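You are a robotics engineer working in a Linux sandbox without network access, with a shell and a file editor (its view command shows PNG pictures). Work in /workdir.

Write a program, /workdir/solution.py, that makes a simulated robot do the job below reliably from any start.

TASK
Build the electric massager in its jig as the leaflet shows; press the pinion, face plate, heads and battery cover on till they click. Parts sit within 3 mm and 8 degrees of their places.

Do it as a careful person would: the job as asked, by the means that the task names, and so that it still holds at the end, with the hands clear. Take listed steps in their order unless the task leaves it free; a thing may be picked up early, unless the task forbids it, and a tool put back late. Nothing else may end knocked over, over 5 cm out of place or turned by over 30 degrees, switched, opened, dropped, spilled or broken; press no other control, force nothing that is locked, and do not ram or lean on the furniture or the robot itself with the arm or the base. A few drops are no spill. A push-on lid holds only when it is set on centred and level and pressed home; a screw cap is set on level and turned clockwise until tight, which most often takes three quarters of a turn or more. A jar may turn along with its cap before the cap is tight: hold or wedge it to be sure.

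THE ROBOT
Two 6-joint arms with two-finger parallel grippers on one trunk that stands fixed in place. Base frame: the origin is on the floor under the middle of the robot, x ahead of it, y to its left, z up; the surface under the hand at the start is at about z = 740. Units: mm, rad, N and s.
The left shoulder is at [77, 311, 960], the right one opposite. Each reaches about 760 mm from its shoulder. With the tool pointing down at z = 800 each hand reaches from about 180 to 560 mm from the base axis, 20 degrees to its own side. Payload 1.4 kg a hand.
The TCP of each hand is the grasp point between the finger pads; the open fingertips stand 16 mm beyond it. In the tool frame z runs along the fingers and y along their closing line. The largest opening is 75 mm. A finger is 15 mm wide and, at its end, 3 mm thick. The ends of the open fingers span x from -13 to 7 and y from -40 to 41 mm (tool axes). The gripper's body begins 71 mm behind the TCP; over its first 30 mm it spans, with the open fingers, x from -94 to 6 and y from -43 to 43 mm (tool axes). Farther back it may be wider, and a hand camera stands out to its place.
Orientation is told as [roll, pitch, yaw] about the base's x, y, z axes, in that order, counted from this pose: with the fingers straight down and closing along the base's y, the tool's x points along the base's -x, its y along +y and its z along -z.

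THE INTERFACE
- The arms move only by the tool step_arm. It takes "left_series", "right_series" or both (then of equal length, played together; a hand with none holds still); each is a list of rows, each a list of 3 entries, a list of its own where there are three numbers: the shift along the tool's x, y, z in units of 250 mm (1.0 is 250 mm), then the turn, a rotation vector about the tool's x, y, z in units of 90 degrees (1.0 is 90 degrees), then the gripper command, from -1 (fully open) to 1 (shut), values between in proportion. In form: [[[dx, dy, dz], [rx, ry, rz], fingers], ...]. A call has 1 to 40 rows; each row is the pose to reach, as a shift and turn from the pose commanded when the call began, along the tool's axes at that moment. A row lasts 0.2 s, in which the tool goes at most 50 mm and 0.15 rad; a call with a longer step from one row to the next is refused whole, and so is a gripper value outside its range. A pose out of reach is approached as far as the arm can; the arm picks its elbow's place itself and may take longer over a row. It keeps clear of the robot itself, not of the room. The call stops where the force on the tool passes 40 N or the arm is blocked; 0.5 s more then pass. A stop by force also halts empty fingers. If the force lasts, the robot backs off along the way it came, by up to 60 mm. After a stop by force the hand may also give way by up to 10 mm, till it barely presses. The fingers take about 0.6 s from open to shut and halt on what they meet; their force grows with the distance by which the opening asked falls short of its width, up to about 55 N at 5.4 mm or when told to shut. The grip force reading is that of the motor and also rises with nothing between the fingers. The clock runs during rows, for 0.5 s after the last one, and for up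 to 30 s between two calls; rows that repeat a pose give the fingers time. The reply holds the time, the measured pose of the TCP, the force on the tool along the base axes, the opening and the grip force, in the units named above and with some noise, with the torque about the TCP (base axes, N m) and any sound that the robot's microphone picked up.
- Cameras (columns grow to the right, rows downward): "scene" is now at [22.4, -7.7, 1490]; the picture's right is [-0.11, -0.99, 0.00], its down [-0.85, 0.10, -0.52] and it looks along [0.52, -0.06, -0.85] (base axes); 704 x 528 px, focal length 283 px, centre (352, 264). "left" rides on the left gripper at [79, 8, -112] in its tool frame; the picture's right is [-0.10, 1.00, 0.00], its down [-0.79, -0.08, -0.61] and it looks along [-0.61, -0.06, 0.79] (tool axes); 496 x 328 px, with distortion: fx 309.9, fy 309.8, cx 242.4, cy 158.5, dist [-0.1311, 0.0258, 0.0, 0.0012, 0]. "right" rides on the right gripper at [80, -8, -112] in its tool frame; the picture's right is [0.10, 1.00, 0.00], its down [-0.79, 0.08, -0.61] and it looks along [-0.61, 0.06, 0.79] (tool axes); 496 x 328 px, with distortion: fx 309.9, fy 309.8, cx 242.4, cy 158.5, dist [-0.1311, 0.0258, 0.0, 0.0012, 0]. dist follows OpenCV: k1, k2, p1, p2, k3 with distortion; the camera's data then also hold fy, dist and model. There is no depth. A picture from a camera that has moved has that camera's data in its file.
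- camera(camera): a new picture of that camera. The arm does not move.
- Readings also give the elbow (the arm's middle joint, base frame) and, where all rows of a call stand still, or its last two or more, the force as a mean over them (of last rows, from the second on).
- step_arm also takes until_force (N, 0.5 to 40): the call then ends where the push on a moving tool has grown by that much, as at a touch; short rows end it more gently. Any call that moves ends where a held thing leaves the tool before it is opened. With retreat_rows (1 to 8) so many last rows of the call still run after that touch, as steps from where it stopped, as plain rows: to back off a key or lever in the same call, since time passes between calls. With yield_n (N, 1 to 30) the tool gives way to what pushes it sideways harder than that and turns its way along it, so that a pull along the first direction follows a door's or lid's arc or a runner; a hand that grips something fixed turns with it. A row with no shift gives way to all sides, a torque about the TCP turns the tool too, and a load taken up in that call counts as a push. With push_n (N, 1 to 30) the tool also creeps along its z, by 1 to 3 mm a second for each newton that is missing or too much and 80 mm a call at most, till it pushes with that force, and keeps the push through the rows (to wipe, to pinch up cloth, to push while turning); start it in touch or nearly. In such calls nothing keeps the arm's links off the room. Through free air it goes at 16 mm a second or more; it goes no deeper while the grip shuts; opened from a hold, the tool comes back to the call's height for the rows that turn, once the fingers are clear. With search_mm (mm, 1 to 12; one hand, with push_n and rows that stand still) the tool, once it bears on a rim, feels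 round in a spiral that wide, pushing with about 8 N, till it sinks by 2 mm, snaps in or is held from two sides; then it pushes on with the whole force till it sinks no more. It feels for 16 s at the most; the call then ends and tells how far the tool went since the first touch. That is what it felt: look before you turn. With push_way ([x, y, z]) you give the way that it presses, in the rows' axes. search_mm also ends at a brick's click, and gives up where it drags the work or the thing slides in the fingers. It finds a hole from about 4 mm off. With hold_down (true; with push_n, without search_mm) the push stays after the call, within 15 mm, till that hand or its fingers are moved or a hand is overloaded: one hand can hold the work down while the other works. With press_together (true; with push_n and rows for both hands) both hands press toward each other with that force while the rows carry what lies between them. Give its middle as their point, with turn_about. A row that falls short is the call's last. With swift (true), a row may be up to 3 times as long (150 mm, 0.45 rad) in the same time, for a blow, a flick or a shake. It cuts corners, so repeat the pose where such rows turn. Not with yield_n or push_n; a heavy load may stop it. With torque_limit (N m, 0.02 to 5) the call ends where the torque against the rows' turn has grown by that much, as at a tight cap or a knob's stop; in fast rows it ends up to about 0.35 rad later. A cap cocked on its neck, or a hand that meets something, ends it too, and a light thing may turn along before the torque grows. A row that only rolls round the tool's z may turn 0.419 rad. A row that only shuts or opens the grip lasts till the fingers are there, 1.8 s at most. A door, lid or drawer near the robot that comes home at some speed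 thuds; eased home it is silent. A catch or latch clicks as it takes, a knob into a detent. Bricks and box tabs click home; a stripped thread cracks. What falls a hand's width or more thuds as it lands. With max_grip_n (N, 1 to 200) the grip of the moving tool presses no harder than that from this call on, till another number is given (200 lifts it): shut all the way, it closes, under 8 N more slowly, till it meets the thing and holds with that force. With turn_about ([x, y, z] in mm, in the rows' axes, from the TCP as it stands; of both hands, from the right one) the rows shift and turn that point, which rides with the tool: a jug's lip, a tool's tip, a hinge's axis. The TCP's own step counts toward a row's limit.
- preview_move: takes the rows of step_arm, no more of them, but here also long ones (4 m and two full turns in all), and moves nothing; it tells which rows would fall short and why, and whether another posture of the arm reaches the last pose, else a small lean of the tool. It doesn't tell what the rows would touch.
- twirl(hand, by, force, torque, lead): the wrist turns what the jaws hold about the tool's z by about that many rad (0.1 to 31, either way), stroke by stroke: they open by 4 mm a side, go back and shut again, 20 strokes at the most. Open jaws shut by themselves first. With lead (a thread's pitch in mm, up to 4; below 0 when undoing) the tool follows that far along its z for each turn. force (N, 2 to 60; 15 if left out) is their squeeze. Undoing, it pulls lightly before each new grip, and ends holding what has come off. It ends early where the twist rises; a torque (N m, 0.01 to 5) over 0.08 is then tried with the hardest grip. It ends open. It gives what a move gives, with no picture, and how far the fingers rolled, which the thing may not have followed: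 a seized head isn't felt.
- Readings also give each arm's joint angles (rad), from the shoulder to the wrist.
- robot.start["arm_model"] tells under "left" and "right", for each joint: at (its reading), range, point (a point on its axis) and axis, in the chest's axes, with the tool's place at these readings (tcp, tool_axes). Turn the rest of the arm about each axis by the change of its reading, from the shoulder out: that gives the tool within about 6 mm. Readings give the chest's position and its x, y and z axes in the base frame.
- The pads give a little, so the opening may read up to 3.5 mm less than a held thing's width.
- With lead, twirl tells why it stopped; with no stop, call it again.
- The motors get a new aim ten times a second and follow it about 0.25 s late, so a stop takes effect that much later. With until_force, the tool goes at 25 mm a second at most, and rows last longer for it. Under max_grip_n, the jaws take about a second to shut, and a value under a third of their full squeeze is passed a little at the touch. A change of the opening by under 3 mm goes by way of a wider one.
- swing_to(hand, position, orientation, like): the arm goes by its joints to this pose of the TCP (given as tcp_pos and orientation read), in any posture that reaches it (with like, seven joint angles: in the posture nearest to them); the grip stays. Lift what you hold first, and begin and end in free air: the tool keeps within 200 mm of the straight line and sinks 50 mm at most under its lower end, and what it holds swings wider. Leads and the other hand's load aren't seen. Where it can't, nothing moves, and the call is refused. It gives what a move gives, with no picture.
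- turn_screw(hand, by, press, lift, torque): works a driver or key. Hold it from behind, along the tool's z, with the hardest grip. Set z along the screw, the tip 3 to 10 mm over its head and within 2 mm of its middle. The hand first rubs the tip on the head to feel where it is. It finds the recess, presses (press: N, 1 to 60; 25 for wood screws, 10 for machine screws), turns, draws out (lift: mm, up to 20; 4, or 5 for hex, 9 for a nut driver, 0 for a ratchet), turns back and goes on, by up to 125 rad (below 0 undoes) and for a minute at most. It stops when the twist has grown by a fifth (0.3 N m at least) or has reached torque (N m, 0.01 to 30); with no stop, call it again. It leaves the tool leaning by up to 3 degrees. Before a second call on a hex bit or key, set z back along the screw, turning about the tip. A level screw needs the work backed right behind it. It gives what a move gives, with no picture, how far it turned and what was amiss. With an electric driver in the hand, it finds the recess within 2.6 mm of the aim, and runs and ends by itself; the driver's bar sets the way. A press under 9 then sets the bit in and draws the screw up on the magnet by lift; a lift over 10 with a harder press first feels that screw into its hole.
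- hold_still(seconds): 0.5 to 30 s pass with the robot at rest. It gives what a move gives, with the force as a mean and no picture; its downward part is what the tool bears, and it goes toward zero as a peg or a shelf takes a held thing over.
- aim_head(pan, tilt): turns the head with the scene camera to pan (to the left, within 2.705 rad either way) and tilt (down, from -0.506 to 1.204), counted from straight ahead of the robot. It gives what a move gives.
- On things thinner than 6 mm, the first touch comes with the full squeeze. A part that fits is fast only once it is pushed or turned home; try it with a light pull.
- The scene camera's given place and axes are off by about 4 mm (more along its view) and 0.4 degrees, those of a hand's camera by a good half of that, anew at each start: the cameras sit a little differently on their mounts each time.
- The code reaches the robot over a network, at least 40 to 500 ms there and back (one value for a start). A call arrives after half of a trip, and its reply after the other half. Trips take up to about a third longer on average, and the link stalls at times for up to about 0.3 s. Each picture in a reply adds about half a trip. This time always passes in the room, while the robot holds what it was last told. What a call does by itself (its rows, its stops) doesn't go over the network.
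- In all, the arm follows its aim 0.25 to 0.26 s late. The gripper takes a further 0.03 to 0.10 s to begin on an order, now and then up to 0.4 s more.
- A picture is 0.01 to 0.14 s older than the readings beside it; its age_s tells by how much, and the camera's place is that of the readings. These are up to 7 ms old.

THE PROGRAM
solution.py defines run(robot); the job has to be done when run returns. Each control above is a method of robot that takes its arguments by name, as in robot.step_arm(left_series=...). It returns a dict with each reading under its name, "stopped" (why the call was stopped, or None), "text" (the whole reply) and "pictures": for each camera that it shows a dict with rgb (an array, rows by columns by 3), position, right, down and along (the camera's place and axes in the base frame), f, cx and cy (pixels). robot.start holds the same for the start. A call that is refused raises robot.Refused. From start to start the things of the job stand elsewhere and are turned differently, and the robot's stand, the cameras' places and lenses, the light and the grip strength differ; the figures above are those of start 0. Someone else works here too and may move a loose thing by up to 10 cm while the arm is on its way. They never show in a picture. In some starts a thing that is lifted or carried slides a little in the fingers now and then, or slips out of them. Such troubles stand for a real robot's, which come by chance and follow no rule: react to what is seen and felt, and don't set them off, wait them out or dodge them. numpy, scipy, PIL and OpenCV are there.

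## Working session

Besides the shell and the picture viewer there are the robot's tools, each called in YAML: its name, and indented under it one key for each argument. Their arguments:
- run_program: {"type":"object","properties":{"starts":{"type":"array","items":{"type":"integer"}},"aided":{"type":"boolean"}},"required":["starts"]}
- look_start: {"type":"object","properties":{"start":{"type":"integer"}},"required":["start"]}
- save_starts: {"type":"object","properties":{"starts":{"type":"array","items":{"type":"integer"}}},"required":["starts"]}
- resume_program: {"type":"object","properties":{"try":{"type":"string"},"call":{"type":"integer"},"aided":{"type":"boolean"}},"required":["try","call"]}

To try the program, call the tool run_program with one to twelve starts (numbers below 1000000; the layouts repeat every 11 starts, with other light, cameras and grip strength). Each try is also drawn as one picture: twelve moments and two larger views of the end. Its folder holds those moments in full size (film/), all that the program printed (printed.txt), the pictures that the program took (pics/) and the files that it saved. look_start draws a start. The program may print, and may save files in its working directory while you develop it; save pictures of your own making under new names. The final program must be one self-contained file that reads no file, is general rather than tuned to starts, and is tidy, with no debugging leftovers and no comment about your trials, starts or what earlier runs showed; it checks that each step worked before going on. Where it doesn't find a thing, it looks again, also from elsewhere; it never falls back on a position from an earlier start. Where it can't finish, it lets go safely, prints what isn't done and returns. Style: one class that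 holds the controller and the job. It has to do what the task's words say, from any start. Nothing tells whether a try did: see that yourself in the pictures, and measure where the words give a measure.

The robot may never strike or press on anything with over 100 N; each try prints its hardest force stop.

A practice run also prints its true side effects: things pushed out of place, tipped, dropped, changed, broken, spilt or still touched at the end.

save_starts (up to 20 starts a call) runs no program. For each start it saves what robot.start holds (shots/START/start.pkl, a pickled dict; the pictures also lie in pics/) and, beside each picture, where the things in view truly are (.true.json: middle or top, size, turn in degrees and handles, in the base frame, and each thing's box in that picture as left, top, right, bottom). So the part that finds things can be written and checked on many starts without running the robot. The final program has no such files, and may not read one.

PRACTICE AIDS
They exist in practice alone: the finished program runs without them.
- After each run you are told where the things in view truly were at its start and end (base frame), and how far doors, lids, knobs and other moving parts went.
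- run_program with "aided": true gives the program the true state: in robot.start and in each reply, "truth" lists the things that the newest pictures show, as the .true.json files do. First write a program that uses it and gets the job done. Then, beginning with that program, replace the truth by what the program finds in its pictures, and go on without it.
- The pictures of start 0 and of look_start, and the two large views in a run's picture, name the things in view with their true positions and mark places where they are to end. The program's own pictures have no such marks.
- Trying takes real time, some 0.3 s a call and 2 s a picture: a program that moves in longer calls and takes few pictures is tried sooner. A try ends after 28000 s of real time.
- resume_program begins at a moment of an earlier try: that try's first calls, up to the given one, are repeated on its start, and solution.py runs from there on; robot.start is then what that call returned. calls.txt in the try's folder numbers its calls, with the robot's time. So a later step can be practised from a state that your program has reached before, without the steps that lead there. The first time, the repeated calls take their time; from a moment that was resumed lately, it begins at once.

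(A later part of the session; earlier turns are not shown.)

```bash
cd /workdir && sed -n 520,800p src/e_job.py
```

```text
            self.place_view(view, true_tool(arm, view.angles))
            self.take_stock(view, self.jig[:3, 3], 220)
        self.trace("calibrated", len(tried), arm.errors[:9] * 57.3, arm.errors[9:12], difference(arm.mount, arm.given_mount), self.jig[:3, 3], np.degrees(yaw_of(self.jig)))
        return True

    def solve_errors(self):
        """Fits both arms' errors and the jig's place to all sightings of the jig."""
        floor = np.linalg.inv(trust_of(0.7, 0.7, 0.7, 0.15, 0.15, 0.15))
        level = np.eye(6)[:, [0, 1, 5]]
        left, right = self.arms
        for _ in range(3):
            trust = block_diag(error_trust(left), error_trust(right), level.T @ trust_of(6, 6, 6, 1, 1, 1) @ level)
            pull = trust @ np.r_[-left.errors, -right.errors, level.T @ difference(self.jig_from_scene, self.jig)]
            for sighting in self.sightings:
                arm = sighting.arm
                seen = true_tool(arm, sighting.angles) @ arm.mount @ sighting.in_camera
                rates = np.zeros((6, 45))
                first = 21 * (arm is right)
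                rates[:, first:first + 21], rates[:, 42:] = error_rates(arm, sighting.angles, seen[:3, 3]), -level
                miss = difference(self.jig, seen)
                weight = np.linalg.inv(floor + np.linalg.inv(sighting.information + 1e-6 * np.eye(6)))
                if len(self.sightings) > 4 and sighting is not self.sightings[-1]:
                    weight = weight / (1 + miss @ weight @ miss / 60)
                trust, pull = trust + rates.T @ weight @ rates, pull + rates.T @ weight @ miss
            step = np.linalg.solve(trust, pull)
            left.errors, right.errors = left.errors + step[:21], right.errors + step[21:42]
            self.jig = nudged(self.jig, level @ step[42:])

    # ------------------------------------------------------------ planning

    def room(self, points, but=None, table=True):
        """How far the points are from the table and all that stands on it, up to 30 mm."""
        least = min(30.0, points[:, 2].min() - TABLE + 3) if table else 30.0
        for frame, solids in self.bodies(but, bulk=True):
            local = carry(inverse(frame), points)
            local = local[clearance(local, [bounds_of(solids)]) < least]
            if len(local):
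                least = min(least, clearance(local, solids).min())
        return least

    def hand_room(self, arm, tool, gap, but):
        """The room round the hand at this frame and on its way down to it."""
        fingers, body = carry(tool, finger_points(gap)), carry(tool, body_points(arm.mount))
        fingers = np.vstack([fingers, fingers[::3] + 8 * Z, fingers[1::3] + 25 * Z])
        return min(self.room(fingers, but), self.room(body, but) / 2)

    def jig_shown(self, arm, tool, gap, thing, seat):
        """How many samples of the jig's edges the camera sees while the tool holds the thing just over its seat."""
        above = pose(Z * (thing.part.clear + 3))
        seen, whole, _ = self.jig_in(self.imagined_view(arm, above @ tool, gap, [(above @ seat, thing.part.shape.solids, 2.0)]))
        return visible_edges(seen, whole, self.jig)[1].sum()

    def recalled(self, measure, arm, tool, gap, thing, *more):
        """What the measure gives for the hand at this frame, worked out once for each plan."""
        key = (measure.__name__, arm.side, gap, id(thing), *tool[:3].round(2).ravel())
        if key not in self.measured:
            self.measured[key] = measure(arm, tool, gap, thing, *more)
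        return self.measured[key]

    def reach_ease(self, arm, tools):
        """How well the arm gets to these frames from above."""
        return np.minimum(ease_of(arm, tools), 3 * ease_of(arm, raised(tools, HOVER_HEIGHT)) + 0.5)

    def appeal(self, arm, tools, weight):
        """How good it is for the arm to take or leave a part at these frames of the tool."""
        lean, ease = np.pi - tilt_of(tools), self.reach_ease(arm, tools)
        result = weight * np.sqrt(ease.clip(0)) - 0.3 * np.abs(lean - 0.4) - 4 * np.maximum(lean - 0.55, 0) ** 2
        for tool in self.tried:
            result -= 0.3 * (np.linalg.norm((tools - tool)[..., :3, :] * [100, 100, 100, 0.5], axis=(-2, -1)) < 40)
        return np.where((ease > 0) & (lean < 0.98), result, -np.inf)

    def best_transfer(self, thing, source, goals, holds, seated=False):
        """The best way to take a thing with one of the holds from the source to one of the goals, or None."""
        grasps = np.vstack([hold.frames for hold in holds])
        owners = [hold for hold in holds for _ in hold.frames]
        costs = np.concatenate([hold.costs + seated * hold.risk for hold in holds])
        tilts = tilt_of(goals)[:, None]
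        costs = costs + (tilts - tilts.min()) / (np.ptp(tilts) + 0.01) - (not seated)
        hopes = np.array([self.appeal(arm, source @ grasps, 1) + self.appeal(arm, goals[:, None] @ grasps, 1 + seated) - costs
                          for arm in self.arms])
        best = None
        for index in np.argsort(-hopes, axis=None)[:np.isfinite(hopes).sum()]:
            which, end, number = np.unravel_index(index, hopes.shape)
            arm, hold, grasp, merit = self.arms[which], owners[number], grasps[number], hopes[which, end, number]
            if best and best.merit >= merit - 0.02:
                break
            at_goal = self.recalled(self.hand_room, arm, raised(goals[end] @ grasp, 1), hold.width + RELEASE_PLAYS[-1], thing)
            at_source = at_goal > 0.5 and self.recalled(self.hand_room, arm, source @ grasp, hold.width + PICK_PLAY, thing)
            merit -= 0.3 * (max(0, 4 - at_goal) + max(0, 3 - at_source))
            if at_source > 0 and seated:
                merit -= max(0, 155 - self.recalled(self.jig_shown, arm, goals[end] @ grasp, hold.width, thing, goals[end])) / 40
            if at_source > 0 and (best is None or merit > best.merit):
                best = Record(arm=arm, thing=thing, seated=seated, hold=hold, grasp=grasp, source=source, goal=goals[end], merit=merit)
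                self.trace(vars(best).update(lean=np.pi - tilt_of(np.array([source, goals[end]]) @ grasp), room=(at_source, at_goal), shown=seated and self.jig_shown(arm, goals[end] @ grasp, hold.width, thing, goals[end])), when=False)
        return best

    def best_move(self, thing, source, goal, seated=False):
        """The best way to take a thing from the source to the goal, or to a frame as good as that; or None."""
        part = thing.part
        if is_tipped(source):
            return self.best_transfer(thing, source, goal[None], [waist_grip(part, spin) for _, spin in stances(part, source)])
        source = upright(source[:3, 3], yaw_of(source) if part.symmetry else 0.0)
        goal = upright(goal[:3, 3], yaw_of(goal) if part.symmetry else 0.0)
        return self.best_transfer(thing, source, spun(goal, np.arange(0, 6.2, part.symmetry or YAWS[1])), part.grips, seated)

    def best_turn(self, thing, source):
        """The best way to stand a fallen thing up, or to lay it on its side if it is upside down; or None."""
        part, plans = thing.part, []
        place, side = carry(source, Z * part.fallen.waist), part.fallen.tilts[0]
        for tilt, spin in stances(part, source):
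            tilts = np.linspace(0, part.fallen.rights_itself, 6) if tilt < side + 0.5 else side + np.radians([0, 6, 12])
            goals = np.array([resting(part, place, heading, tilt, spin) for heading in YAWS[::2] for tilt in tilts])
            plans.append(self.best_transfer(thing, source, goals, [waist_grip(part, spin)]))
        return max(filter(None, plans), key=lambda plan: plan.merit, default=None)

    def best_step(self, thing, source, seat):
        return self.best_turn(thing, source) if is_tipped(source) else self.best_move(thing, source, seat, True)

    def free_spots(self, thing):
        """Places amid where things have lain, with room to set this one down, and that room."""
        outline = ConvexHull(self.on_table + [self.jig[:2, 3] + [-150, side] for side in (-150, 150)]).equations
        spots = table_grid((250, -700), (650, 700), 20.0).reshape(-1, 3)
        spots = spots[(spots[:, :2] @ outline[:, :2].T + outline[:, 2]).max(1) < 0]
        free = np.min([clearance(carry(inverse(frame), spots + 4 * Z), solids) for frame, solids in self.bodies(thing, True)], 0)
        free -= thing.part.radius
        return spots[free > 12], free[free > 12]

    def best_relay(self, thing, seat):
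        """The best way to set a thing down where it can be gripped well for its seat, or None."""
        spots, free = self.free_spots(thing)
        stretch = sum(np.abs(np.linalg.norm((spots - self.nearest_arm(frame).base)[:, :2], axis=1) - 440) for frame in (thing.frame, seat))
        cost = stretch - 4 * np.minimum(free, 70) + np.maximum(0, 200 - np.linalg.norm(spots - self.jig[:3, 3], axis=1))
        yaws = YAWS[::3] if is_tipped(thing.frame) else YAWS[:18:2] if thing.part.symmetry == np.pi else (0.0,)
        best = None
            if not np.isfinite(cost).any() or (best and (best.merit > GOOD_MERIT or tried > 3)):
                break
            spot = spots[np.argmin(cost)]
            cost[np.linalg.norm(spots - spot, axis=1) < 70] = np.inf
            for yaw in yaws:
                middle = settled(thing.part, upright(spot, yaw) @ pose(-thing.frame[:3, 3]) @ thing.frame)
                first = self.best_move(thing, thing.frame, middle)
                second = first and self.best_step(thing, middle, seat)
                if second:
                    first.merit = second.merit + 0.1 * (first.merit - 3)
                    best = first if not best or first.merit > best.merit else best
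        return best

    def best_plan(self, part, seat):
        """How to get one of the loose parts of this kind to the seat, or nearer to it; or None."""
        self.measured = {}
        plans = [self.best_step(thing, thing.frame, seat) for thing in self.loose(part)]
        best = max(filter(None, plans), key=lambda plan: plan.merit, default=None)
        if best and (best.merit > GOOD_MERIT or best.thing.relays > 1):
            return best
        for thing in self.loose(part):
            relay = self.best_relay(thing, seat)
            if relay and (not best or relay.merit > best.merit + 0.35):
                return relay
        return best

    def clearing_plan(self, thing):
        """How to move the nearest neighbour of a thing that can't be gripped out of the way; or None."""
        others = [other for other in self.things if other is not thing and not other.seated]
        for other in sorted(others, key=lambda other: np.linalg.norm((other.frame - thing.frame)[:2, 3]) + 60 * other.relays)[:2]:
            plan = self.best_relay(other, self.jig @ other.part.seats[0])
            if plan:
                return plan
        return None

    def best_touch(self, thing, points):
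        """An arm, and the tool's axes with which its shut fingertips get to all the points; or None."""
        options = []
        for arm in self.arms:
            heading = np.arctan2(*(points[0] - arm.base)[1::-1])
            ways = list(itertools.product(np.radians(np.arange(-40, 41, 10)), np.radians(np.arange(20, 61, 5)), (0, -0.5, 0.5, -1, 1)))
            axes = [leaning(heading + swing, lean) @ turn(Z * roll) for swing, lean, roll in ways]
            ease = np.min([self.reach_ease(arm, np.array([touching(point, own) for own in axes])) for point in points], 0)
            options += [(np.sqrt(value) - 0.5 * lean - 0.2 * abs(roll) - 0.2 * abs(swing), arm, own)
                        for value, own, (swing, lean, roll) in zip(ease, axes, ways) if value > 0]
        for _, arm, axes in sorted(options, key=lambda option: -option[0]):
            if all(self.hand_room(arm, touching(point, axes), 0.0, thing) > 2 for point in points):
                return arm, axes
        return None

    # ------------------------------------------------------------ picking

    def grasp_at(self, plan):
        """The tool's frame for the planned grasp on the thing as it now stands."""
        frame, middle = turned_like(plan.thing.frame, plan.source, plan.thing.part.symmetry), Z * plan.hold.low
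        moved = upright(carry(frame, middle), yaw_of(frame @ inverse(plan.source))) @ pose(-carry(plan.source, middle))
        return moved @ plan.source @ plan.grasp

    def pick(self, plan):
        arm, hold, thing, part = plan.arm, plan.hold, plan.thing, plan.thing.part
        self.trace("PLAN", part.name, plan.seated, arm.side, hold.width, np.degrees(plan.lean), plan.shown, plan.room, plan.merit, plan.source[:2, 3], plan.goal[:2, 3], np.degrees(tilt_of(np.array([plan.source, plan.goal]))))
        hover = max(TABLE + HOVER_HEIGHT, carry(thing.frame, part.outline)[:, 2].max() + 9)
        self.go(arm, raised(self.grasp_at(plan), hover - self.underside(arm, self.grasp_at(plan))), hold.width + PICK_PLAY)
        view = self.look(arm)
        self.keep_in_sight(thing, view, 14)
        self.take_stock(view, thing.frame[:3, 3], 110, thing)
        moved = difference(turned_like(thing.frame, plan.source, part.symmetry), plan.source)
        if np.linalg.norm(moved[:2]) > 20 or np.linalg.norm(moved[3:]) > 0.4:
            raise Setback(f"the {part.name} doesn't lie as it was thought to")
        if self.hand_room(arm, self.grasp_at(plan), hold.width + PICK_PLAY, thing) < -2:
            raise Setback(f"there is no room to grip the {part.name}")
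        for allowance in (1.0, 1.3, 1.6, 1.9, 2.2):
            self.descend(arm, self.grasp_at(plan))
            view = self.look(arm)
            self.keep_in_sight(thing, view, 5)
            miss = difference(self.grasp_at(plan), view.tool)
            across = miss[:3] @ view.tool[:3, 1]
            self.trace("grasp miss", miss)
            along = np.linalg.norm(miss[:2] - across * view.tool[:2, 1])
            if max(abs(across) / 2, abs(miss[2]) / hold.leeway, along / (1.4 * hold.leeway)) < allowance:
                break
        if np.linalg.norm(miss[:3]) > 6:
            raise Setback(f"the hand doesn't get to the {part.name}")
        self.set_gap(arm, 0.0)
        self.trace("gripped", arm.gap, self.reply[arm.side + "_grasp_force"])
        misfit = abs(arm.gap + PAD_GIVE - hold.width)
        if part is COVER and 1.1 < misfit < 3 and not thing.turned:
            thing.frame, thing.turned = thing.frame @ upright(0 * Z, np.pi / 2), True
            raise Setback("the cover lies the other way round")
        if misfit > 2.5:
            raise Setback(f"the {part.name} isn't gripped well")
        thing.in_tool = thing.as_gripped = squared_up(inverse(view.tool) @ thing.frame, hold)
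        thing.width, thing.taken_at = arm.gap, self.grasp_at(plan)
        arm.held = thing

    def set_down(self, arm, goal):
        """Stands the held thing on the table, with the tool about at the goal."""
        thing = arm.held
        self.travel(arm, raised(goal, HOVER_HEIGHT))
        self.descend(arm, raised(goal, TABLE + 4 - self.underside(arm, goal)))
        for _ in range(5):
            before = self.tool(arm)[2, 3]
            self.sink(arm, 5)
            if before - self.tool(arm)[2, 3] < 2 and self.underside(arm, self.tool(arm)) < TABLE + 4:
                break
        thing.frame = settled(thing.part, self.tool(arm) @ thing.in_tool)
        self.trace("set down", (self.tool(arm) @ thing.in_tool)[:3, 3], self.underside(arm, self.tool(arm)), self.reply[arm.side + "_contact_force"])
        self.let_go(arm, thing.width + PICK_PLAY)
        self.keep_in_sight(thing, self.look(arm), 10)

    def draw_in(self, plate):
        """Draws the face plate nearer, with the shut fingertips hooked in one of its holes."""
        centre = plate.frame[:3, 3]
        inward = unit((self.nearest_arm(plate.frame).base - centre) * [1, 1, 0])
        outline = np.vstack([ring(PLATE.radius, z)[:, :3] for z in (4, 20)]) + centre
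        pulls = [(length * np.cos(angle) - 10 * abs(angle), turn(Z * angle) @ inward * length)
                 for angle in np.radians(np.arange(-50, 51, 10)) for length in range(30, 101, 10)
                 if all(self.room(outline + turn(Z * angle) @ inward * way, plate) > 5 for way in range(10, length + 1, 10))]

        def hook():
            return max(carry(plate.frame, np.c_[PINS, [4] * 4]), key=lambda hole: hole @ pull) - 3 * inward

        for _, pull in sorted(pulls, key=lambda option: -option[0])[::4]:
            touch = self.best_touch(plate, [hook() + share * pull for share in (0, 0.5, 1)])
            if touch:
                break
        else:
            raise Setback("the face plate is out of reach")
        arm, axes = touch
        self.trace("DRAG", arm.side, pull, np.degrees(np.arccos(-axes[2, 2])), ease_of(arm, touching(hook(), axes)))
        self.go(arm, raised(touching(hook(), axes), HOVER_HEIGHT), 0.0)
        self.keep_in_sight(plate, self.look(arm), 14)
        for _ in range(3):
            self.descend(arm, raised(touching(hook(), axes), 9))
            view = self.look(arm)
            self.keep_in_sight(plate, view, 5)
            self.trace("hook miss", difference(view.tool, raised(touching(hook(), axes), 9)))
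            if np.linalg.norm((carry(view.tool, FINGER_APEX) - hook())[:2]) < 2.5:
                break
        path = [hook() + pull * share for share in np.r_[0, 0, 0, np.linspace(0, 1, 25)]]
        self.play(arm, angles_to_read(arm, np.array([touching(point, axes) for point in path])), force=5.0)
        self.trace("dragged", carry(self.tool(arm), FINGER_APEX) - path[-1], self.reply[arm.side + "_contact_force"])
        self.let_go(arm, 0.0)
        self.forget(plate)
        self.last_seen = centre + pull
```

```bash
cd /workdir && sed -n 800,1050p src/e_job.py
```

```text
    # ------------------------------------------------------------ placing

    def measure_held(self, arm):
        """Where the held thing is against the housing, and the direction in which the camera sees it."""
        thing, view = arm.held, self.look_at_housing(arm)
        part, seen = thing.part, self.with_things(view, thing)
        prior = view.tool @ thing.as_gripped
        first = locate(part.shape, seen, spun(view.tool @ thing.in_tool, tooth_turns(part.shape)), 10, held_trust(view.tool, part, 3.0))
        prior = prior @ upright(0 * Z, 0 if part.symmetry == np.pi else yaw_of(inverse(prior) @ first.frame))
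        found = fit(part.shape, [seen], first.frame, prior, held_trust(view.tool, part, 1.0), FINE)
        self.trace("held", first.match, found.match, difference(first.frame, found.frame), difference(found.frame, prior), views=[seen], found=found, form=part.shape)
        if first.match > 1.15 * found.match:
            found = first
            thing.as_gripped = inverse(view.tool) @ found.frame
        if found.match < 0.3:
            raise Setback(f"the {part.name} isn't seen in the fingers")
        thing.in_tool = inverse(view.tool) @ found.frame
        return found.frame, unit(carry(found.frame, Z * part.height / 2) - view.frame[:3, 3])

    def insert(self, plan, seat):
        """Brings the held part to its seat. It is lowered again and again, each time by what the
        last landing has taught, till it goes in."""
        arm, thing, part = plan.arm, plan.thing, plan.thing.part
        seat = turned_like(seat, plan.goal @ plan.grasp @ thing.in_tool, part.symmetry)
        above = part.clear + 3
        self.travel(arm, raised(seat, above + 10) @ inverse(thing.in_tool))
        outward = unit((seat[:3, 3] - arm.base) * [1, 1, 0])
        bias, probe, height_errors, swept = -0.7 * outward, np.zeros(3), [], None
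        probes, hovers = iter(PROBES), 0
        while True:
            frame, sight_line = self.measure_held(arm)
            if swept is not None and abs(frame[2, 3] - seat[2, 3] - part.entry) < 3.5:
                height_errors.append(seat[2, 3] + part.entry - frame[2, 3])
            frame = pose(depth_correction(height_errors, sight_line)) @ frame
            seat = turned_like(seat, frame, part.symmetry)
            offset = frame @ inverse(self.tool(arm) @ thing.in_tool)
            miss = (frame[:3, 3] - seat[:3, 3]) * [1, 1, 0]
            self.trace("align", difference(frame, seat), depth_correction(height_errors, sight_line))
            if swept is not None:
                bias = np.clip(bias - 0.6 * (miss - 1.25 * swept - probe), -4, 4)
                self.relax(arm)
            elif hovers == 0 or (hovers < 4 and np.linalg.norm(miss) > 2):
                hovers += 1
                self.descend(arm, inverse(offset) @ raised(seat, above) @ inverse(thing.in_tool))
                continue
            along, across = next(probes, (None, None))
            if along is None:
                raise Setback(f"the {part.name} won't go in")
            ahead = unit(sight_line * [1, 1, 0])
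            probe = along * ahead + across * np.cross(Z, ahead)
            goal = inverse(offset) @ pose(bias + probe) @ raised(seat, above) @ inverse(thing.in_tool)
            self.trace("try", bias, probe)
            swept = self.lower(arm, goal, lambda: (offset @ self.tool(arm) @ thing.in_tool - seat)[:3, 3])
            if swept is None:
                thing.frame, thing.seated = seat, True
                return

    def lower(self, arm, goal, off_seat):
        """Lowers the held part from the goal on to its seat and presses it home. Gives None if it
        has gone in, else how far it slid sideways on what it met."""
        if not arm.aim_known:
            self.travel(arm, raised(goal, RUN_UP))
        part, latched = arm.held.part, self.latched
        self.play(arm, self.descent(arm, goal, part.clear + 3 - max(part.entry - 7, -1)))
        landed = off_seat()
        self.trace("lowered", landed, self.reply[arm.side + "_contact_force"])
        if part.inside < landed[2] < part.entry + 3.5:
            self.sink(arm, 4)
            self.trace("urged", off_seat(), self.reply[arm.side + "_contact_force"])
        swept = (off_seat() - landed) * [1, 1, 0]
        if 1 < off_seat()[2] < part.inside + 0.5 and self.latched == latched:
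            self.sink(arm, off_seat()[2] + 2)
            self.trace("home", off_seat(), self.reply[arm.side + "_contact_force"])
        below, most = part.press
        for force in range(min(6, most), most + 1, 4):
            if off_seat()[2] < below:
                self.press(arm, force)
                self.trace("pressed", off_seat(), self.reply[arm.side + "_contact_force"], force)
            if self.latched > latched:
                break
        if part.press_at:
            return None if self.latched > latched else swept
        return None if off_seat()[2] < 2.0 and np.linalg.norm(off_seat()[:2]) < 4 else swept

    def release(self, arm):
        """Lets go of a seated part, opening as wide as its neighbours allow."""
        thing = arm.held
        tool, width = thing.frame @ inverse(thing.in_tool), thing.width + PAD_GIVE
        play = next((play for play in RELEASE_PLAYS if self.hand_room(arm, tool, round(width + play, 1), thing) > 2), RELEASE_PLAYS[-1])
        self.trace("release", play)
        self.let_go(arm, width + play)

    def inspect(self, arm, thing):
        """Checks that a part that has no click to show for it rests on its seat."""
        with contextlib.suppress(Setback):
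            seen, form = self.with_things(self.look_at_housing(arm), thing), thing.part.shape
            found = locate(form, seen, spun(thing.frame, tooth_turns(form)), 14, trust_of(2, 2, 3, 2, 2, 5))
            self.trace("rests at", difference(found.frame, thing.frame), found.match, views=[seen], found=found, form=form)
            if found.match < 0.25 and shown_share(seen, form, thing.frame) > 0.3:
                thing.seated = False
                self.forget(thing)
            elif found.match > 0.4 and found.frame[2, 3] > thing.frame[2, 3] + 3:
                thing.frame, thing.seated = found.frame, False

    def press_again(self, thing):
        """Presses a seated part with the shut fingertips till it clicks."""
        spots = [carry(thing.frame, np.array(thing.part.press_at) * [1, side, 1]) for side in (1, -1)]
        spot = min(spots, key=lambda spot: spot[0])
        touch = self.best_touch(thing, [spot])
        if touch is None:
            return
        arm, axes = touch
        goal, latched = touching(spot, axes), self.latched
        self.go(arm, raised(goal, 30), 0.0)
        for height in (8, 2):
            offset = self.look_at_housing(arm).tool @ inverse(self.tool(arm))
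            self.descend(arm, inverse(offset) @ raised(goal, height))
        self.sink(arm, 5)
        for force in (3, 6, 9, 12, 15):
            clicked = self.latched > latched
            self.press(arm, force)
            self.trace("tapped", thing.part.name, difference(offset @ self.tool(arm), goal)[:3], self.reply[arm.side + "_contact_force"], force)
            if clicked or np.linalg.norm((offset @ self.tool(arm) - goal)[:3, 3]) > 7:
                break
        self.let_go(arm, 0.0)

    def secure(self, last):
        """Presses the snap-fitted parts again, the likeliest first, while one isn't known to hold."""
        fitted = self.seated(PINION, PLATE, HEAD, COVER)
        suspects = [thing for thing in fitted if thing.part is not PINION or not self.seated(PLATE)]
        suspects.sort(key=lambda thing: (thing is not last, thing.part is not PLATE))
        for thing in suspects + suspects[:2]:
            if self.latched >= len(fitted):
                break
            try:
                self.press_again(thing)
            except Setback as setback:
                self.trace("SETBACK", setback)
                self.recover()
        holds = self.latched >= len(fitted)
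        self.latched = len(fitted)
        return holds

    # ------------------------------------------------------------ the steps

    def recover(self):
        """Gets both hands empty and clear after a setback."""
        for arm in self.arms:
            self.trace("RECOVER", arm, when=arm.held is not None)
            for _ in range(2):
                if arm.held and not arm.held.seated and arm.gap > arm.held.width - 5:
                    with contextlib.suppress(Setback):
                        self.relax(arm)
                        self.set_down(arm, arm.held.taken_at)
            if arm.held and not arm.held.seated:
                arm.held.frame = self.tool(arm) @ arm.held.in_tool
                self.dropped.add(arm.held.part.name)
                self.forget(arm.held)
            arm.held = None
            if not arm.parked:
                with contextlib.suppress(Setback):
                    self.let_go(arm, min(FULL_GAP, arm.gap + 6) if arm.asked_gap == 0 else arm.asked_gap)

    def lay_out(self):
        """Moves parts that the finished head would put out of reach."""
        for thing in [thing for part in (HEAD, SWITCH, BATTERY, COVER) for thing in self.loose(part)]:
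            real, spot = self.things, [*(self.jig[:2, 3] - [130, 0]), TABLE + 100]
            self.things = real + [Record(part=HEAD, frame=self.jig @ seat, seated=True) for seat in HEAD.seats]
            self.measured = {}
            shut_in = np.linalg.norm((thing.frame - self.jig)[:2, 3]) < 200 and not any(
                self.best_move(thing, thing.frame, upright(spot, yaw)) for yaw in (0, 0.8, 1.6, 2.4))
            self.things, self.measured = real, {}
            plan = shut_in and self.best_relay(thing, self.jig @ thing.part.seats[0])
            self.trace("lay out", thing.part.name, bool(plan), when=shut_in)
            if plan:
                try:
                    self.carry_out(plan)
                except Setback as setback:
                    self.trace("SETBACK", setback)
                    self.recover()

    def carry_out(self, plan, seat=None):
        """Takes a thing to its seat or to another place on the table, and notes how far it got."""
        self.tried.append(plan.source @ plan.grasp)
        self.pick(plan)
        self.tried[-1] = plan.goal @ plan.grasp
        if plan.seated:
            self.insert(plan, seat)
            self.release(plan.arm)
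            if not plan.thing.part.press_at:
                self.inspect(plan.arm, plan.thing)
        else:
            plan.thing.relays += 1
            self.set_down(plan.arm, plan.goal @ plan.grasp)

    def install(self, part, seat):
        """Gets a part of this kind on to the seat, with another grasp after each setback. Gives the part, or None."""
        self.tried = []
        for _ in range(14):
            try:
                if not self.search(lambda: self.loose(part), self.last_seen, 90, part):
                    return None
                plan = self.best_plan(part, seat)
                if plan:
                    self.carry_out(plan, seat)
                else:
                    self.make_way(self.loose(part)[0])
            except Setback as setback:
                self.trace("SETBACK", setback)
                self.recover()
            for thing in self.seated(part):
                if np.linalg.norm((thing.frame - seat)[:3, 3]) < 1:
                    return thing
        return None

    def make_way(self, thing):
        """Tries to make a thing that can't be gripped easier to get at."""
        if thing.part is PLATE and np.linalg.norm((thing.frame[:3, 3] - self.nearest_arm(thing.frame).base)[:2]) > 600:
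            return self.draw_in(thing)
        plan = self.clearing_plan(thing)
        return self.carry_out(plan) if plan else self.forget(thing)

    def prepare(self):
        """Finds the jig, learns the arms' errors and finds the parts. Tells whether the work can begin."""
        for arm in self.arms:
            with contextlib.suppress(Setback):
                self.park(arm)
        if not self.find_jig() or not all(self.calibrate(arm) for arm in self.arms):
            return False
        self.search(lambda: all(len(self.loose(part)) == len(part.seats) for part in LEAFLET_ORDER), self.jig[:3, 3], 400)
        self.trace("found", len(self.things), len(self.leaflet))
        self.lay_out()
        return True

    def build(self):
        steps = [(part, seat) for part in LEAFLET_ORDER for seat in part.seats]
        if not self.prepare():
            print("The jig can't be seen well enough.")
        else:
            while steps:
                thing = self.install(steps[0][0], self.jig @ steps[0][1])
                if thing is None:
                    break
                if not self.secure(thing):
                    print(f"A click is missing after the {thing.part.name}, although all was pressed again.")
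                steps.pop(0)
        for arm in self.arms:
            with contextlib.suppress(Setback):
                self.park(arm)
        print("Not fitted: " + ", ".join(part.name for part, _ in steps) + "." if steps else "The massager is built.")
```

```bash
cd /workdir && cat src/b_shapes.py
```

```text
# ---------------------------------------------------------------- the shapes
# A part's frame is at the middle of its foot, z up. A shape has edges(eye), solids, and the
# period: the turn about z after which it looks the same (0 if any turn will do).


def shape(edges, solids, period=0.0):
    return Record(edges=edges, solids=solids, period=period)


def tooth_turns(form):
    """The turns at which a toothed shape has to be tried."""
    return np.arange(4) * form.period / 4 if 0 < form.period < 1 else (0.0,)


def facing(edges, eye):
    """How squarely each sample of a level outline faces the eye, from -1 to 1."""
    return (unit(edges[:, :2]) * unit(eye[:2] - edges[:, :2])).sum(1)


def teeth(count, root, tip, z, tone=0):
    half = np.pi / count
    corners = [np.array([r * np.cos(angle), r * np.sin(angle), z])
               for k in range(count + 1)
               for r, angle in zip((root, tip, tip, root), (2 * k + np.array([-0.65, -0.22, 0.22, 0.65])) * half)]
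    return np.vstack([line(a, b, np.cross(unit(b - a), Z), tone, 9) for a, b in zip(corners[:4 * count], corners[1:])])


def rounded_edge(eye, start, end, radius, faces):
    """The outline that a rounded edge between two faces (their normals) shows to the eye."""
    start, end = np.array(start, float), np.array(end, float)
    along = unit(end - start)
    to_eye = (eye - start) - along * ((eye - start) @ along)
    share = radius / np.linalg.norm(to_eye)
    for side in (-1, 1):
        out = unit(to_eye) * share + side * np.sqrt(1 - share ** 2) * np.cross(along, unit(to_eye))
        if all(out @ face >= 0 for face in faces):
            return line(start + out * radius, end + out * radius, out)
    return np.zeros((0, 10))


SIGNS = list(itertools.product((-1, 1), repeat=2))
PINS = [(-18.0 * a, -18.0 * b) for a, b in SIGNS]


def upright_corners(eye, x, y, low, high, radius):
    return np.vstack([rounded_edge(eye, (a * (x - radius), b * (y - radius), low),
                                   (a * (x - radius), b * (y - radius), high), radius, (a * X, b * Y))
                      for a, b in SIGNS])


def wheel_shape(count, root, tip, top, open_top):
    """A toothed disc with an upright hub, and a bore from below."""
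    toothed = [teeth(count, root, tip, z) for z in (4.8, 0)]
    blurred = [ring((root + tip) / 2, z, spacing=1.5) for z in (4.8, 0)]
    crown = ring(5.55, top, spacing=1.3)
    bores = [ring(2.05, z, tone=-1) for z in (0, top)[:1 + open_top]]

    def edges(eye):
        near, far = (toothed if np.linalg.norm(eye) < 270 else blurred)[::1 if eye[2] > 0 else -1]
        return np.vstack([near[np.abs(facing(near, eye) + 0.15) > 0.2], far[facing(far, eye) > 0.35],
                          flanks(eye, tip - 0.3, 0.3, 4.6, spacing=1.0), crown[facing(crown, eye) * eye[2] < 0],
                          flanks(eye, 6, 5.8, top - 1.2, spacing=1.2)] + bores)

    return shape(edges, [cylinder(root, 0, 4.8), cylinder(5.95, 0, top - 0.3)], 2 * np.pi / count)


def motor_shape():
    fixed = np.vstack([ring(11.5, 29.45), ring(11.95, 4.3), ring(11.7, 0.2),
                       ring(4, 30.25, spacing=1.2), ring(1.7, 39.1)])
    return shape(lambda eye: np.vstack([fixed, flanks(eye, 11.95, 2, 28), flanks(eye, 2, 32, 39, spacing=1.0)]),
                 [cylinder(11.95, 0, 29.35), cylinder(2, 0, 39)])


def head_shape():
    nubs = [(8.55 * np.cos(angle), 8.55 * np.sin(angle)) for angle in np.arange(7) * 2 * np.pi / 7]
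    fixed = np.vstack([ring(13, 0.3, spacing=1.2), ring(13, 9.7), ring(6.3, 0, tone=-1, spacing=1.0)]
                      + [ring(1.4, 23.7, x, y, 1)[::2] for x, y in nubs])

    def edges(eye):
        cones = [line(foot[:3], tip[:3], foot[6:9], spacing=2.8) for x, y in nubs
                 for foot, tip in zip(flanks(eye, 3.3, 9.7, 10.7, x, y), flanks(eye, 1.4, 22.7, 23.7, x, y))]
        return np.vstack([fixed, flanks(eye, 13, 1, 9, spacing=1.0)] + cones)

    solids = [cylinder(radius, 9.7, top, x, y) for x, y in nubs + [(0, 0)] for radius, top in ((1.5, 23.5), (2.4, 16.5))]
    return shape(edges, [cylinder(13, 0, 9.7)] + solids, 2 * np.pi / 7)


def plate_shape():
    fixed = np.vstack([ring(47, 7.8, tone=1), ring(47, 4.4), ring(7.05, 19), ring(7.9, 7.8)]
                      + [ring(6.63, 7.8, x, y, spacing=1.5) for x, y in PINS])
    return shape(lambda eye: np.vstack([fixed, flanks(eye, 7.9, 8.5, 18)]),
                 [cylinder(47, 4.4, 7.8), cylinder(44, 0, 4.4), cylinder(7.9, 0, 18.7)], np.pi / 2)


def battery_shape():
    label = rectangle(-5.7, 5.7, -14.2, 14.2, 18.15, 0.5, 1)

    def edges(eye):
        level = [rounded_edge(eye, middle - length, middle + length, 1.6, (a * out, b * Z))
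                 for a, b in SIGNS for out, width, length in ((X, 7.4, 18 * Y), (Y, 19.3, 6 * X))
                 for middle in [a * width * out + (8.9 + 7.3 * b) * Z]]
        return np.vstack([label, upright_corners(eye, 9, 20.9, 2, 16, 3.2)] + level)

    return shape(edges, [block(-8.5, 8.5, -19, 19, 0.5, 17.4), block(-7, 7, -20.4, 20.4, 0.5, 17.4)], np.pi)


def switch_shape():
    fixed = np.vstack([rectangle(-7.6, 7.6, -20.45, 20.45, 11.55, 2), rectangle(-7.35, 7.35, -20.5, 20.5, 0.2, 2),
                       ring(3, 17.75), rectangle(-4.6, 4.6, -4.6, 4.6, 14.8, 0.8, 1, 1.5)]
                      + [rectangle(-3.6, 3.6, y - 3.4, y + 3.4, 12.2, 0.5, -1, 1.5) for y in (-13.1, 13.1)])
    return shape(lambda eye: np.vstack([fixed, flanks(eye, 3, 15, 17.2, spacing=1), upright_corners(eye, 8, 21, 1, 9, 2.2)]),
                 [block(-7.6, 7.6, -20.45, 20.45, 0, 11.55), block(-4.6, 4.6, -4.6, 4.6, 0, 14.8), cylinder(3, 0, 17.75)], np.pi)


def cover_shape():
    fixed = np.vstack([rectangle(-27.15, 27.15, -27.7, 27.7, 0, 4.8), rectangle(-26.85, 26.85, -27.7, 27.7, 20.8, 4.8),
                       rectangle(-25.3, 25.3, -25.9, 25.9, 0, 4.8, -1), ring(6.3, 22.1, spacing=1.2)])
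    return shape(lambda eye: np.vstack([fixed, upright_corners(eye, 27, 27.8, 1, 19, 4.8)]),
                 [block(-26.85, 26.85, -24.5, 24.5, 0, 20.8), block(-23.7, 23.7, -27.7, 27.7, 0, 20.8)], np.pi)


def jig_shapes():
    """The jig's base, the housing that lies loose in it, and the two as one. Their frame is on
    the table under the cup, with the battery bay towards -y."""
    posts = [(30.7, 43.9), (-30.7, 43.9), (48.6, -22.6), (-48.6, -22.6)]
    base = np.vstack([rectangle(-62, 62, -124, 68, 7.6, 10, 0, 3)] + [ring(6, 38.9, x, y) for x, y in posts]
                     + [ring(4.3, 9.4, x, y, -1) for x in (-50.1, 50.1) for y in (56.15, -112.2)])
    housing = np.vstack(
        [ring(47, 60, tone=1), ring(44.45, 60, tone=-1), ring(12.5, 37, tone=-1),
         rectangle(-25, 25, -101.2, -53.1, 42.9, 2.5, 1), rectangle(-21.65, 21.65, -75.75, -56.45, 42.9, 1.5, -1),
         rectangle(-21.65, 21.65, -97.8, -80.5, 42.9, 1.5, -1)]
        + [ring(6, 47.2, x, y, 1) for x, y in PINS] + [ring(1.4, 63.2, x, y) for x, y in PINS])

    def base_edges(eye):
        return np.vstack([base] + [flanks(eye, 6, 14, 36, x, y, 0, 2) for x, y in posts])

    def housing_edges(eye):
        return np.vstack([housing, flanks(eye, 47, 38, 58)] + [flanks(eye, 2, 50, 61, x, y) for x, y in PINS])

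    solids = ([cylinder(47, 15, 60, bore=44.45), cylinder(47, 15, 37), cylinder(40, 7.6, 15),
               block(-27, 27, -104, -40, 22, 38), block(-25, 25, -101.2, -53.1, 30, 42.9),
               block(-40, 40, -100, -72, 7.6, 22), block(-62, 62, -124, 68, 0, 7.6)]
              + [cylinder(6, 7.6, 38.9, x, y) for x, y in posts] + [cylinder(5, 22, 31, x, -86) for x in (-33.8, 33.8)]
              + [cylinder(radius, 30, top, x, y) for x, y in PINS for radius, top in ((6, 47.2), (2, 63))])
    return (shape(base_edges, solids), shape(housing_edges, solids),
            shape(lambda eye: np.vstack([base_edges(eye), housing_edges(eye)]), solids))


def with_plate(form):
    """The housing's shape once the face plate covers its cup."""
    plate = np.vstack([ring(47, 63.4, tone=1), ring(47, 60), ring(7.05, 74.6), ring(7.9, 63.4)])
    return shape(lambda eye: np.vstack([form.edges(eye), plate, flanks(eye, 7.9, 64, 73.5)]),
                 form.solids + [cylinder(47, 59, 63.4), cylinder(7.9, 59, 74.3)])


BASE, HOUSING, JIG = jig_shapes()


# ---------------------------------------------------------------- the hand (tool frame)

FINGER_APEX = np.array([7.0, 0, 15.3])
FINGER_TIP = np.array([1.5, 0, 15.6])
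FINGER_PAD = np.array([1.5, 0, 11.5])
# Cuts through a finger: z, the x of its near and far side, and how thick it is at each.
FINGER_CUTS = np.array([[16, 7, -4.3, 1.8, 1.8], [1.3, 6.3, -18, 4.8, 3], [-12, 5.7, -30, 7.6, 4],
                        [-50, 6, -64, 23.2, 15], [-71, 6, -84, 28, 28]])
HAND_BODY = [(-94, 6, -45, 45, -101, -71), (-80, -8, -36, 36, -200, -101), (6, 80, -22, 22, -150, -125)]


def finger_cut(z, gap, side, cuts=FINGER_CUTS):
    """The four corners of a finger's cut at z."""
    near, far, thick_near, thick_far = (np.interp(-z, -cuts[:, 0], column) for column in cuts.T[1:])
    return np.array([(x, side * (gap / 2 + out), z) for x, out in ((near, 0), (near, thick_near), (far, thick_far), (far, 0))])


@functools.cache
def hand_solids(gap):
    fingers = [hull(np.vstack([finger_cut(z, gap, side) for z in span]))
               for side in (-1, 1) for span in ((16, 1.3, -12), (-12, -50, -71))]
    return fingers + [block(*box) for box in HAND_BODY] + [block(-60, 8, -75, 75, -80, -60)]


@functools.cache
def finger_points(gap):
    """Points on the fingers' convex hulls, close together near the tips."""
    points = []
    for side, z in itertools.product((-1, 1), np.r_[16:-14:-2.5, -16:-72:-6]):
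        corners = finger_cut(z, gap, side, FINGER_CUTS[[0, 3, 4]] + [0, 0, 0, 0.7, 0.7])
        for a, b in zip(corners, np.roll(corners, 1, 0)):
            count = int(np.linalg.norm(b - a) / (3 if z > -15 else 9)) + 1
            points.append(a + np.arange(count)[:, None] / count * (b - a))
    return np.vstack(points)


def body_points(mount):
    """Points on the hand's body and on its camera."""
    boxes = [np.array(list(itertools.product(*(np.linspace(box[k], box[k + 1], 3) for k in (0, 2, 4))))) for box in HAND_BODY]
    camera = itertools.product((-21, 0, 21), (-21, 0, 21), (-23, 1))
    return np.vstack(boxes + [carry(mount, list(camera))])


def finger_shape(gap):
    """The fingers' outlines as their own camera sees them."""
    outer = [(6.94, 1.49, 15), (5.58, 7.57, -11.96), (5.9, 23.19, -50)]
    inner = [(-4.24, 0, 15.93), (-17.95, 0.06, 1.33), (-45, 1.85, -29)]
    lines = []
    for side in (-1, 1):
        for corners, way in ((outer, side), (inner, -side)):
            corners = [(x, side * (gap / 2 + out), z) for x, out, z in corners]
            lines += [line(a, b, way * Y, -1, 3) for a, b in zip(corners, corners[1:])]
    fixed = np.vstack(lines)
    return shape(lambda eye: fixed, [])


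def fit_fingers(views, mount):
    """Where a camera on this mount sees the fingers, against where they should be."""
    own = [Record(**{**vars(view), "frame": mount, "blockers": [], "shape": finger_shape(view.gap)}) for view in views]
    start = pose(np.median([best_shifts(view, view.shape, np.eye(4), 13, 1)[0][1][:3, 3] for view in own], 0))
    return fit(None, own, start, np.eye(4), trust_of(1, 1, 1, 0.05, 0.05, 0.05), (4, 3, 2, 2, 1.5, 1, 1, 0.8)).frame


def leaning(yaw, lean):
    """The tool's axes when it leans from straight down towards the heading yaw."""
    return turn(Z * yaw) @ turn(Y * (np.pi - lean))


def touching(point, axes):
    """The frame of a tool with these axes whose shut fingertips touch the point."""
    return pose(point - axes @ FINGER_APEX, axes)


def grasp_frame(low, yaw, lean, ahead):
    """The tool's frame in the frame of a standing part that it holds."""
    axes = leaning(yaw, lean)
    position = ahead * np.array([np.cos(yaw), np.sin(yaw), 0]) - axes @ FINGER_TIP
    position[2] = low - (axes @ FINGER_APEX)[2]
    return pose(position, axes)


def squared_up(in_tool, hold):
    """A part's frame in the tool once the pads have closed on it, and so centred and turned it."""
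    across = in_tool[1, :3] * [1, 1, 0]
    if hold.flat:
        across = np.round(across)
    rotation = turn(np.cross(in_tool[:3, :3] @ unit(across), Y)) @ in_tool[:3, :3]
    middle = Z * (hold.low + 3)
    return pose(carry(in_tool, middle) * [1, 0, 1] - rotation @ middle, rotation)


def held_trust(tool, part, slack):
    """The information matrix of a held part's frame. It can slide only along the pads."""
    axes = block_diag(tool[:3, :3], tool[:3, :3])
    spread = axes @ np.linalg.inv(trust_of(1.2 * slack, 0.5, 1.2 * slack, 0.6, 0.9 * slack, 0.6)) @ axes.T
    spread[5, 5] += 0.0 if part.symmetry == np.pi else 0.01
    return np.linalg.inv(spread)


def depth_correction(height_errors, sight_line):
    """The shift of a held part that makes up for the errors in its height, as they were felt on
    landing. The camera is least sure of its distance, so they are put down mostly to that."""
    if not height_errors:
        return np.zeros(3)
    error = np.median(height_errors)
    along = np.clip(error * sight_line[2] / (sight_line[2] ** 2 + 0.12), -4, 4)
    return along * sight_line * [1, 1, 0] + error * Z


# ---------------------------------------------------------------- the parts

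TABLE = 740.0
LEANS = np.radians([10, 15, 20, 25, 30, 35, 40, 44, 47, 50])
YAWS = np.radians(np.arange(0, 360, 10))


def mark(height, radii, red, blue, bright=30, share=0.5, rim=0.0, badge=None):
    """What gives a part away from above: a level ring between the radii, at least this share of
    which has a colour (log ratios of red and blue to green, least brightness), a round rim, and a
    badge: points on its top that are yellower than some points round them."""
    return Record(height=height, radii=radii, red=red, blue=blue, bright=bright, share=share, rim=rim, badge=badge)


def grip(width, low, yaw=None, aheads=(1.0,), leeway=1.3, risk=0.0):
    """A way to hold a standing part: its width there, the fingertips' height over its foot, the
    hand's yaw (modulo half a turn; None if any), how far past its middle the fingertips may be,
    how far off they may be, and how much it counts against this grip to seat the part with it."""
    ways = list(itertools.product(YAWS if yaw is None else (yaw, yaw + np.pi), LEANS, aheads))
    return Record(width=width, low=low, flat=yaw is not None, leeway=leeway, risk=risk,
                  frames=np.array([grasp_frame(low, *way) for way in ways]), costs=0.01 * np.abs(ways)[:, 2])


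def falls(waist, tilts, rights_itself, spins=(0.0,), looks=None, coloured=None):
    """How a part may lie once it has fallen over: the height of its widest place, the tilts and the spins at
    which it comes to rest, the tilt from which it drops back on its foot, its colours if they aren't those
    of its mark, and the solids that have them if not all do."""
    return Record(waist=waist, tilts=np.radians(tilts), rights_itself=np.radians(rights_itself), spins=spins,
                  looks=looks, coloured=coloured)


def part(name, form, looks, grips, seats, fallen, entry, inside, press, clear=None, press_at=None, symmetry=0.0, bulk=None):
    """seats: its places in the jig's frame. entry: how high over a seat it meets what it goes on.
    inside: the height under which it is surely on its way in. press: the height under which it may
    be pressed, and the most force. clear: the height over which it may move sideways. press_at: where
    a fingertip can press it, if it has to click. symmetry: the turn after which it fits again.
    bulk: solids for the hand to keep clear of."""
    outline = np.vstack([form.edges(200 * unit(np.array([a, b, z])))[:, :3] for a, b in SIGNS for z in (-1, 1)])
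    return Record(name=name, shape=form, mark=looks, grips=grips, seats=seats, fallen=fallen, entry=entry, inside=inside,
                  press=press, clear=clear or entry, press_at=press_at, symmetry=symmetry, bulk=bulk or form.solids,
                  outline=outline[ConvexHull(outline).vertices], height=outline[:, 2].max(),
                  radius=np.linalg.norm(outline[:, :2], axis=1).max())


CUP_MARK = mark(48, (0, 45), (0.04, 0.6), (0.1, 0.9), 50)
MOTOR = part("motor", motor_shape(),
             mark(29.5, (5.5, 10), (-0.12, 0.25), (-0.35, 0.15), rim=11.5, badge=(ring(3.2, 30), ring(8, 29.5))),
             [grip(24, 23)], [upright((0, 0, 16.3))], falls(18, [90], 22, looks=mark(0, None, (-0.06, 0.25), (-0.35, 0.15), 0)), 20.7, 15, (22, 4))
PINION = part("pinion", wheel_shape(12, 8.8, 9.95, 11.95, True), mark(6, (0, 8), (0.18, 0.7), (-2.5, -0.55), rim=9.4),
              [grip(12, 7.3, aheads=(3.7,))], [upright((0, 0, 47.2))], falls(2.4, [109, 180], 48),
              8.5, 5, (3, 10), press_at=(0, 0, 12))
GEAR = part("gear", wheel_shape(22, 16.15, 17.5, 25.75, False), mark(4.8, (0, 15), (-0.08, 0.22), (-0.35, 0.05), 90, rim=16.8),
            [grip(12, 13, leeway=2.5)], [upright((x, y, 47.2)) for x, y in PINS], falls(2.4, [116, 180], 50), 16, 11.5, (17.5, 4))
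PLATE = part("face plate", plate_shape(), mark(7.8, (0, 44), (-0.1, 0.18), (-0.2, 0.15), 105, rim=47),
             [grip(16, 9, leeway=1.8)], [upright((0, 0, 55.6))], falls(4, [], 0),
             13.2, 10, (5, 14), press_at=(0, 0, 19), symmetry=np.pi / 2)
HEAD = part("head", head_shape(), mark(11, (0, 11), (0.35, 1.1), (0.0, 0.45)),
            [grip(26, 2.5, aheads=(3.0,), leeway=1.6)], [upright((x, y, 65.5)) for x, y in PINS],
            falls(5, [103, 180], 40, (0.0, 0.3, 0.6)), 7.7, 5.2, (7.5, 18), press_at=(0, 0, 23),
            bulk=[cylinder(13, 0, 10), cylinder(11.5, 0, 24)])
SWITCH = part("switch", switch_shape(), mark(17, (0, 2.5), (0.35, 2.5), (-0.6, 0.15), share=0.35),
              [grip(16, 6.5, 0.5 * np.pi), grip(42, 6.5, 0.0)], [upright((0, -89.15, 38), np.pi / 2)],
              falls(6, [90], 35, coloured=[cylinder(2.8, 15, 17.5)]), 5, 2.5, (6.5, 4), symmetry=np.pi)
BATTERY = part("battery", battery_shape(),
               mark(14, (0, 21), (-2.5, -0.25), (0.08, 1.2), share=0.1,
                    badge=(rectangle(-4, 4, -12, 12, 18.15, 0), np.vstack([line((-5, y, 17.6), (5, y, 17.6), Y) for y in (-17.5, 17.5)]))),
               [grip(18, 11, 0.5 * np.pi, leeway=2.0, risk=1.0), grip(42, 11, 0.0, leeway=2.0)],
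               [upright((0, -66.1, 38), np.pi / 2)], falls(9, [90, 180], 28, (0.0, np.pi / 2)), 5, 2.5, (6.5, 4), symmetry=np.pi)
COVER = part("battery cover", cover_shape(), mark(20.8, (8, 27), (0.06, 0.42), (0.03, 0.55), 80, badge=(ring(3, 22.1), ring(14, 20.8))),
             [grip(54, 14, 0.5 * np.pi, (1.0, -12.0, -20.0), 2.0), grip(56, 14, 0.0, (1.0, -12.0, -20.0), 2.0)],
             [upright((0, -77.15, 38), np.pi / 2)], falls(10.4, [90, 180], 40, (0.0, np.pi / 2)),
             5, 3, (7.5, 22), clear=22, press_at=(0, 14, 20.8), symmetry=np.pi)
LEAFLET_ORDER = [MOTOR, PINION, GEAR, PLATE, HEAD, SWITCH, BATTERY, COVER]
PLAINEST_FIRST = [COVER, PLATE, HEAD, BATTERY, GEAR, SWITCH, PINION, MOTOR]


def is_tipped(frame):
    return tilt_of(frame) > 0.7


def lowest(part, frame):
    return carry(frame, part.outline)[:, 2].min()


def resting(part, place, heading, tilt, spin):
    """The frame of a part on the table with its waist over the place, spun about its own z
    and then tilted towards the heading."""
    rotation = turn(Z * heading) @ turn(Y * tilt) @ turn(Z * spin)
    frame = pose(place - part.fallen.waist * rotation[:, 2], rotation)
    return raised(frame, TABLE - lowest(part, frame))


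def settled(part, frame):
    """The frame at which a part comes to rest if it is let go on the table at this one."""
    tilt, fallen = tilt_of(frame), part.fallen
    rest = min(fallen.tilts if tilt > fallen.rights_itself + 0.15 else (), key=lambda rest: abs(rest - tilt), default=0.0)
    rotation = turn(unit(np.cross(Z, frame[:3, 2])) * (rest - tilt)) @ frame[:3, :3]
    frame = pose(carry(frame, Z * fallen.waist) - fallen.waist * rotation[:, 2], rotation)
    return raised(frame, TABLE - (lowest(part, frame) if rest else frame[2, 3]))


def stances(part, frame):
    """The tilts and spins with which a fallen part is at this frame and can be gripped along its tilt's axis."""
    spins = np.arange(0, 6.2, np.pi / 2 if part.symmetry else np.pi / 6)
    if not part.symmetry and tilt_of(frame) < 2.6:
        spins = np.array([np.arctan2(frame[2, 1], -frame[2, 0])])
    for spin, tilted in zip(spins, spun(frame, -spins)):
        tilt = np.arctan2(-tilted[2, 0], tilted[2, 2]) % (2 * np.pi)
        if abs(tilted[2, 1]) < 0.3 and tilt < np.pi + 0.3:
            yield tilt, spin


def waist_grip(part, spin):
    """The way to hold a fallen part: by its waist, from any side round its tilt's axis."""
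    frames = [pose(Z * part.fallen.waist, leaning(yaw - spin, lean)) @ pose(-FINGER_PAD)
              for yaw in (0, np.pi) for lean in np.radians(np.arange(-180, 180, 4))]
    return Record(width=round(np.ptp(part.outline @ turn(-Z * spin) @ Y)), low=part.fallen.waist, flat=bool(part.symmetry),
                  leeway=1.3, risk=0.0, frames=np.array(frames), costs=np.zeros(len(frames)))
```

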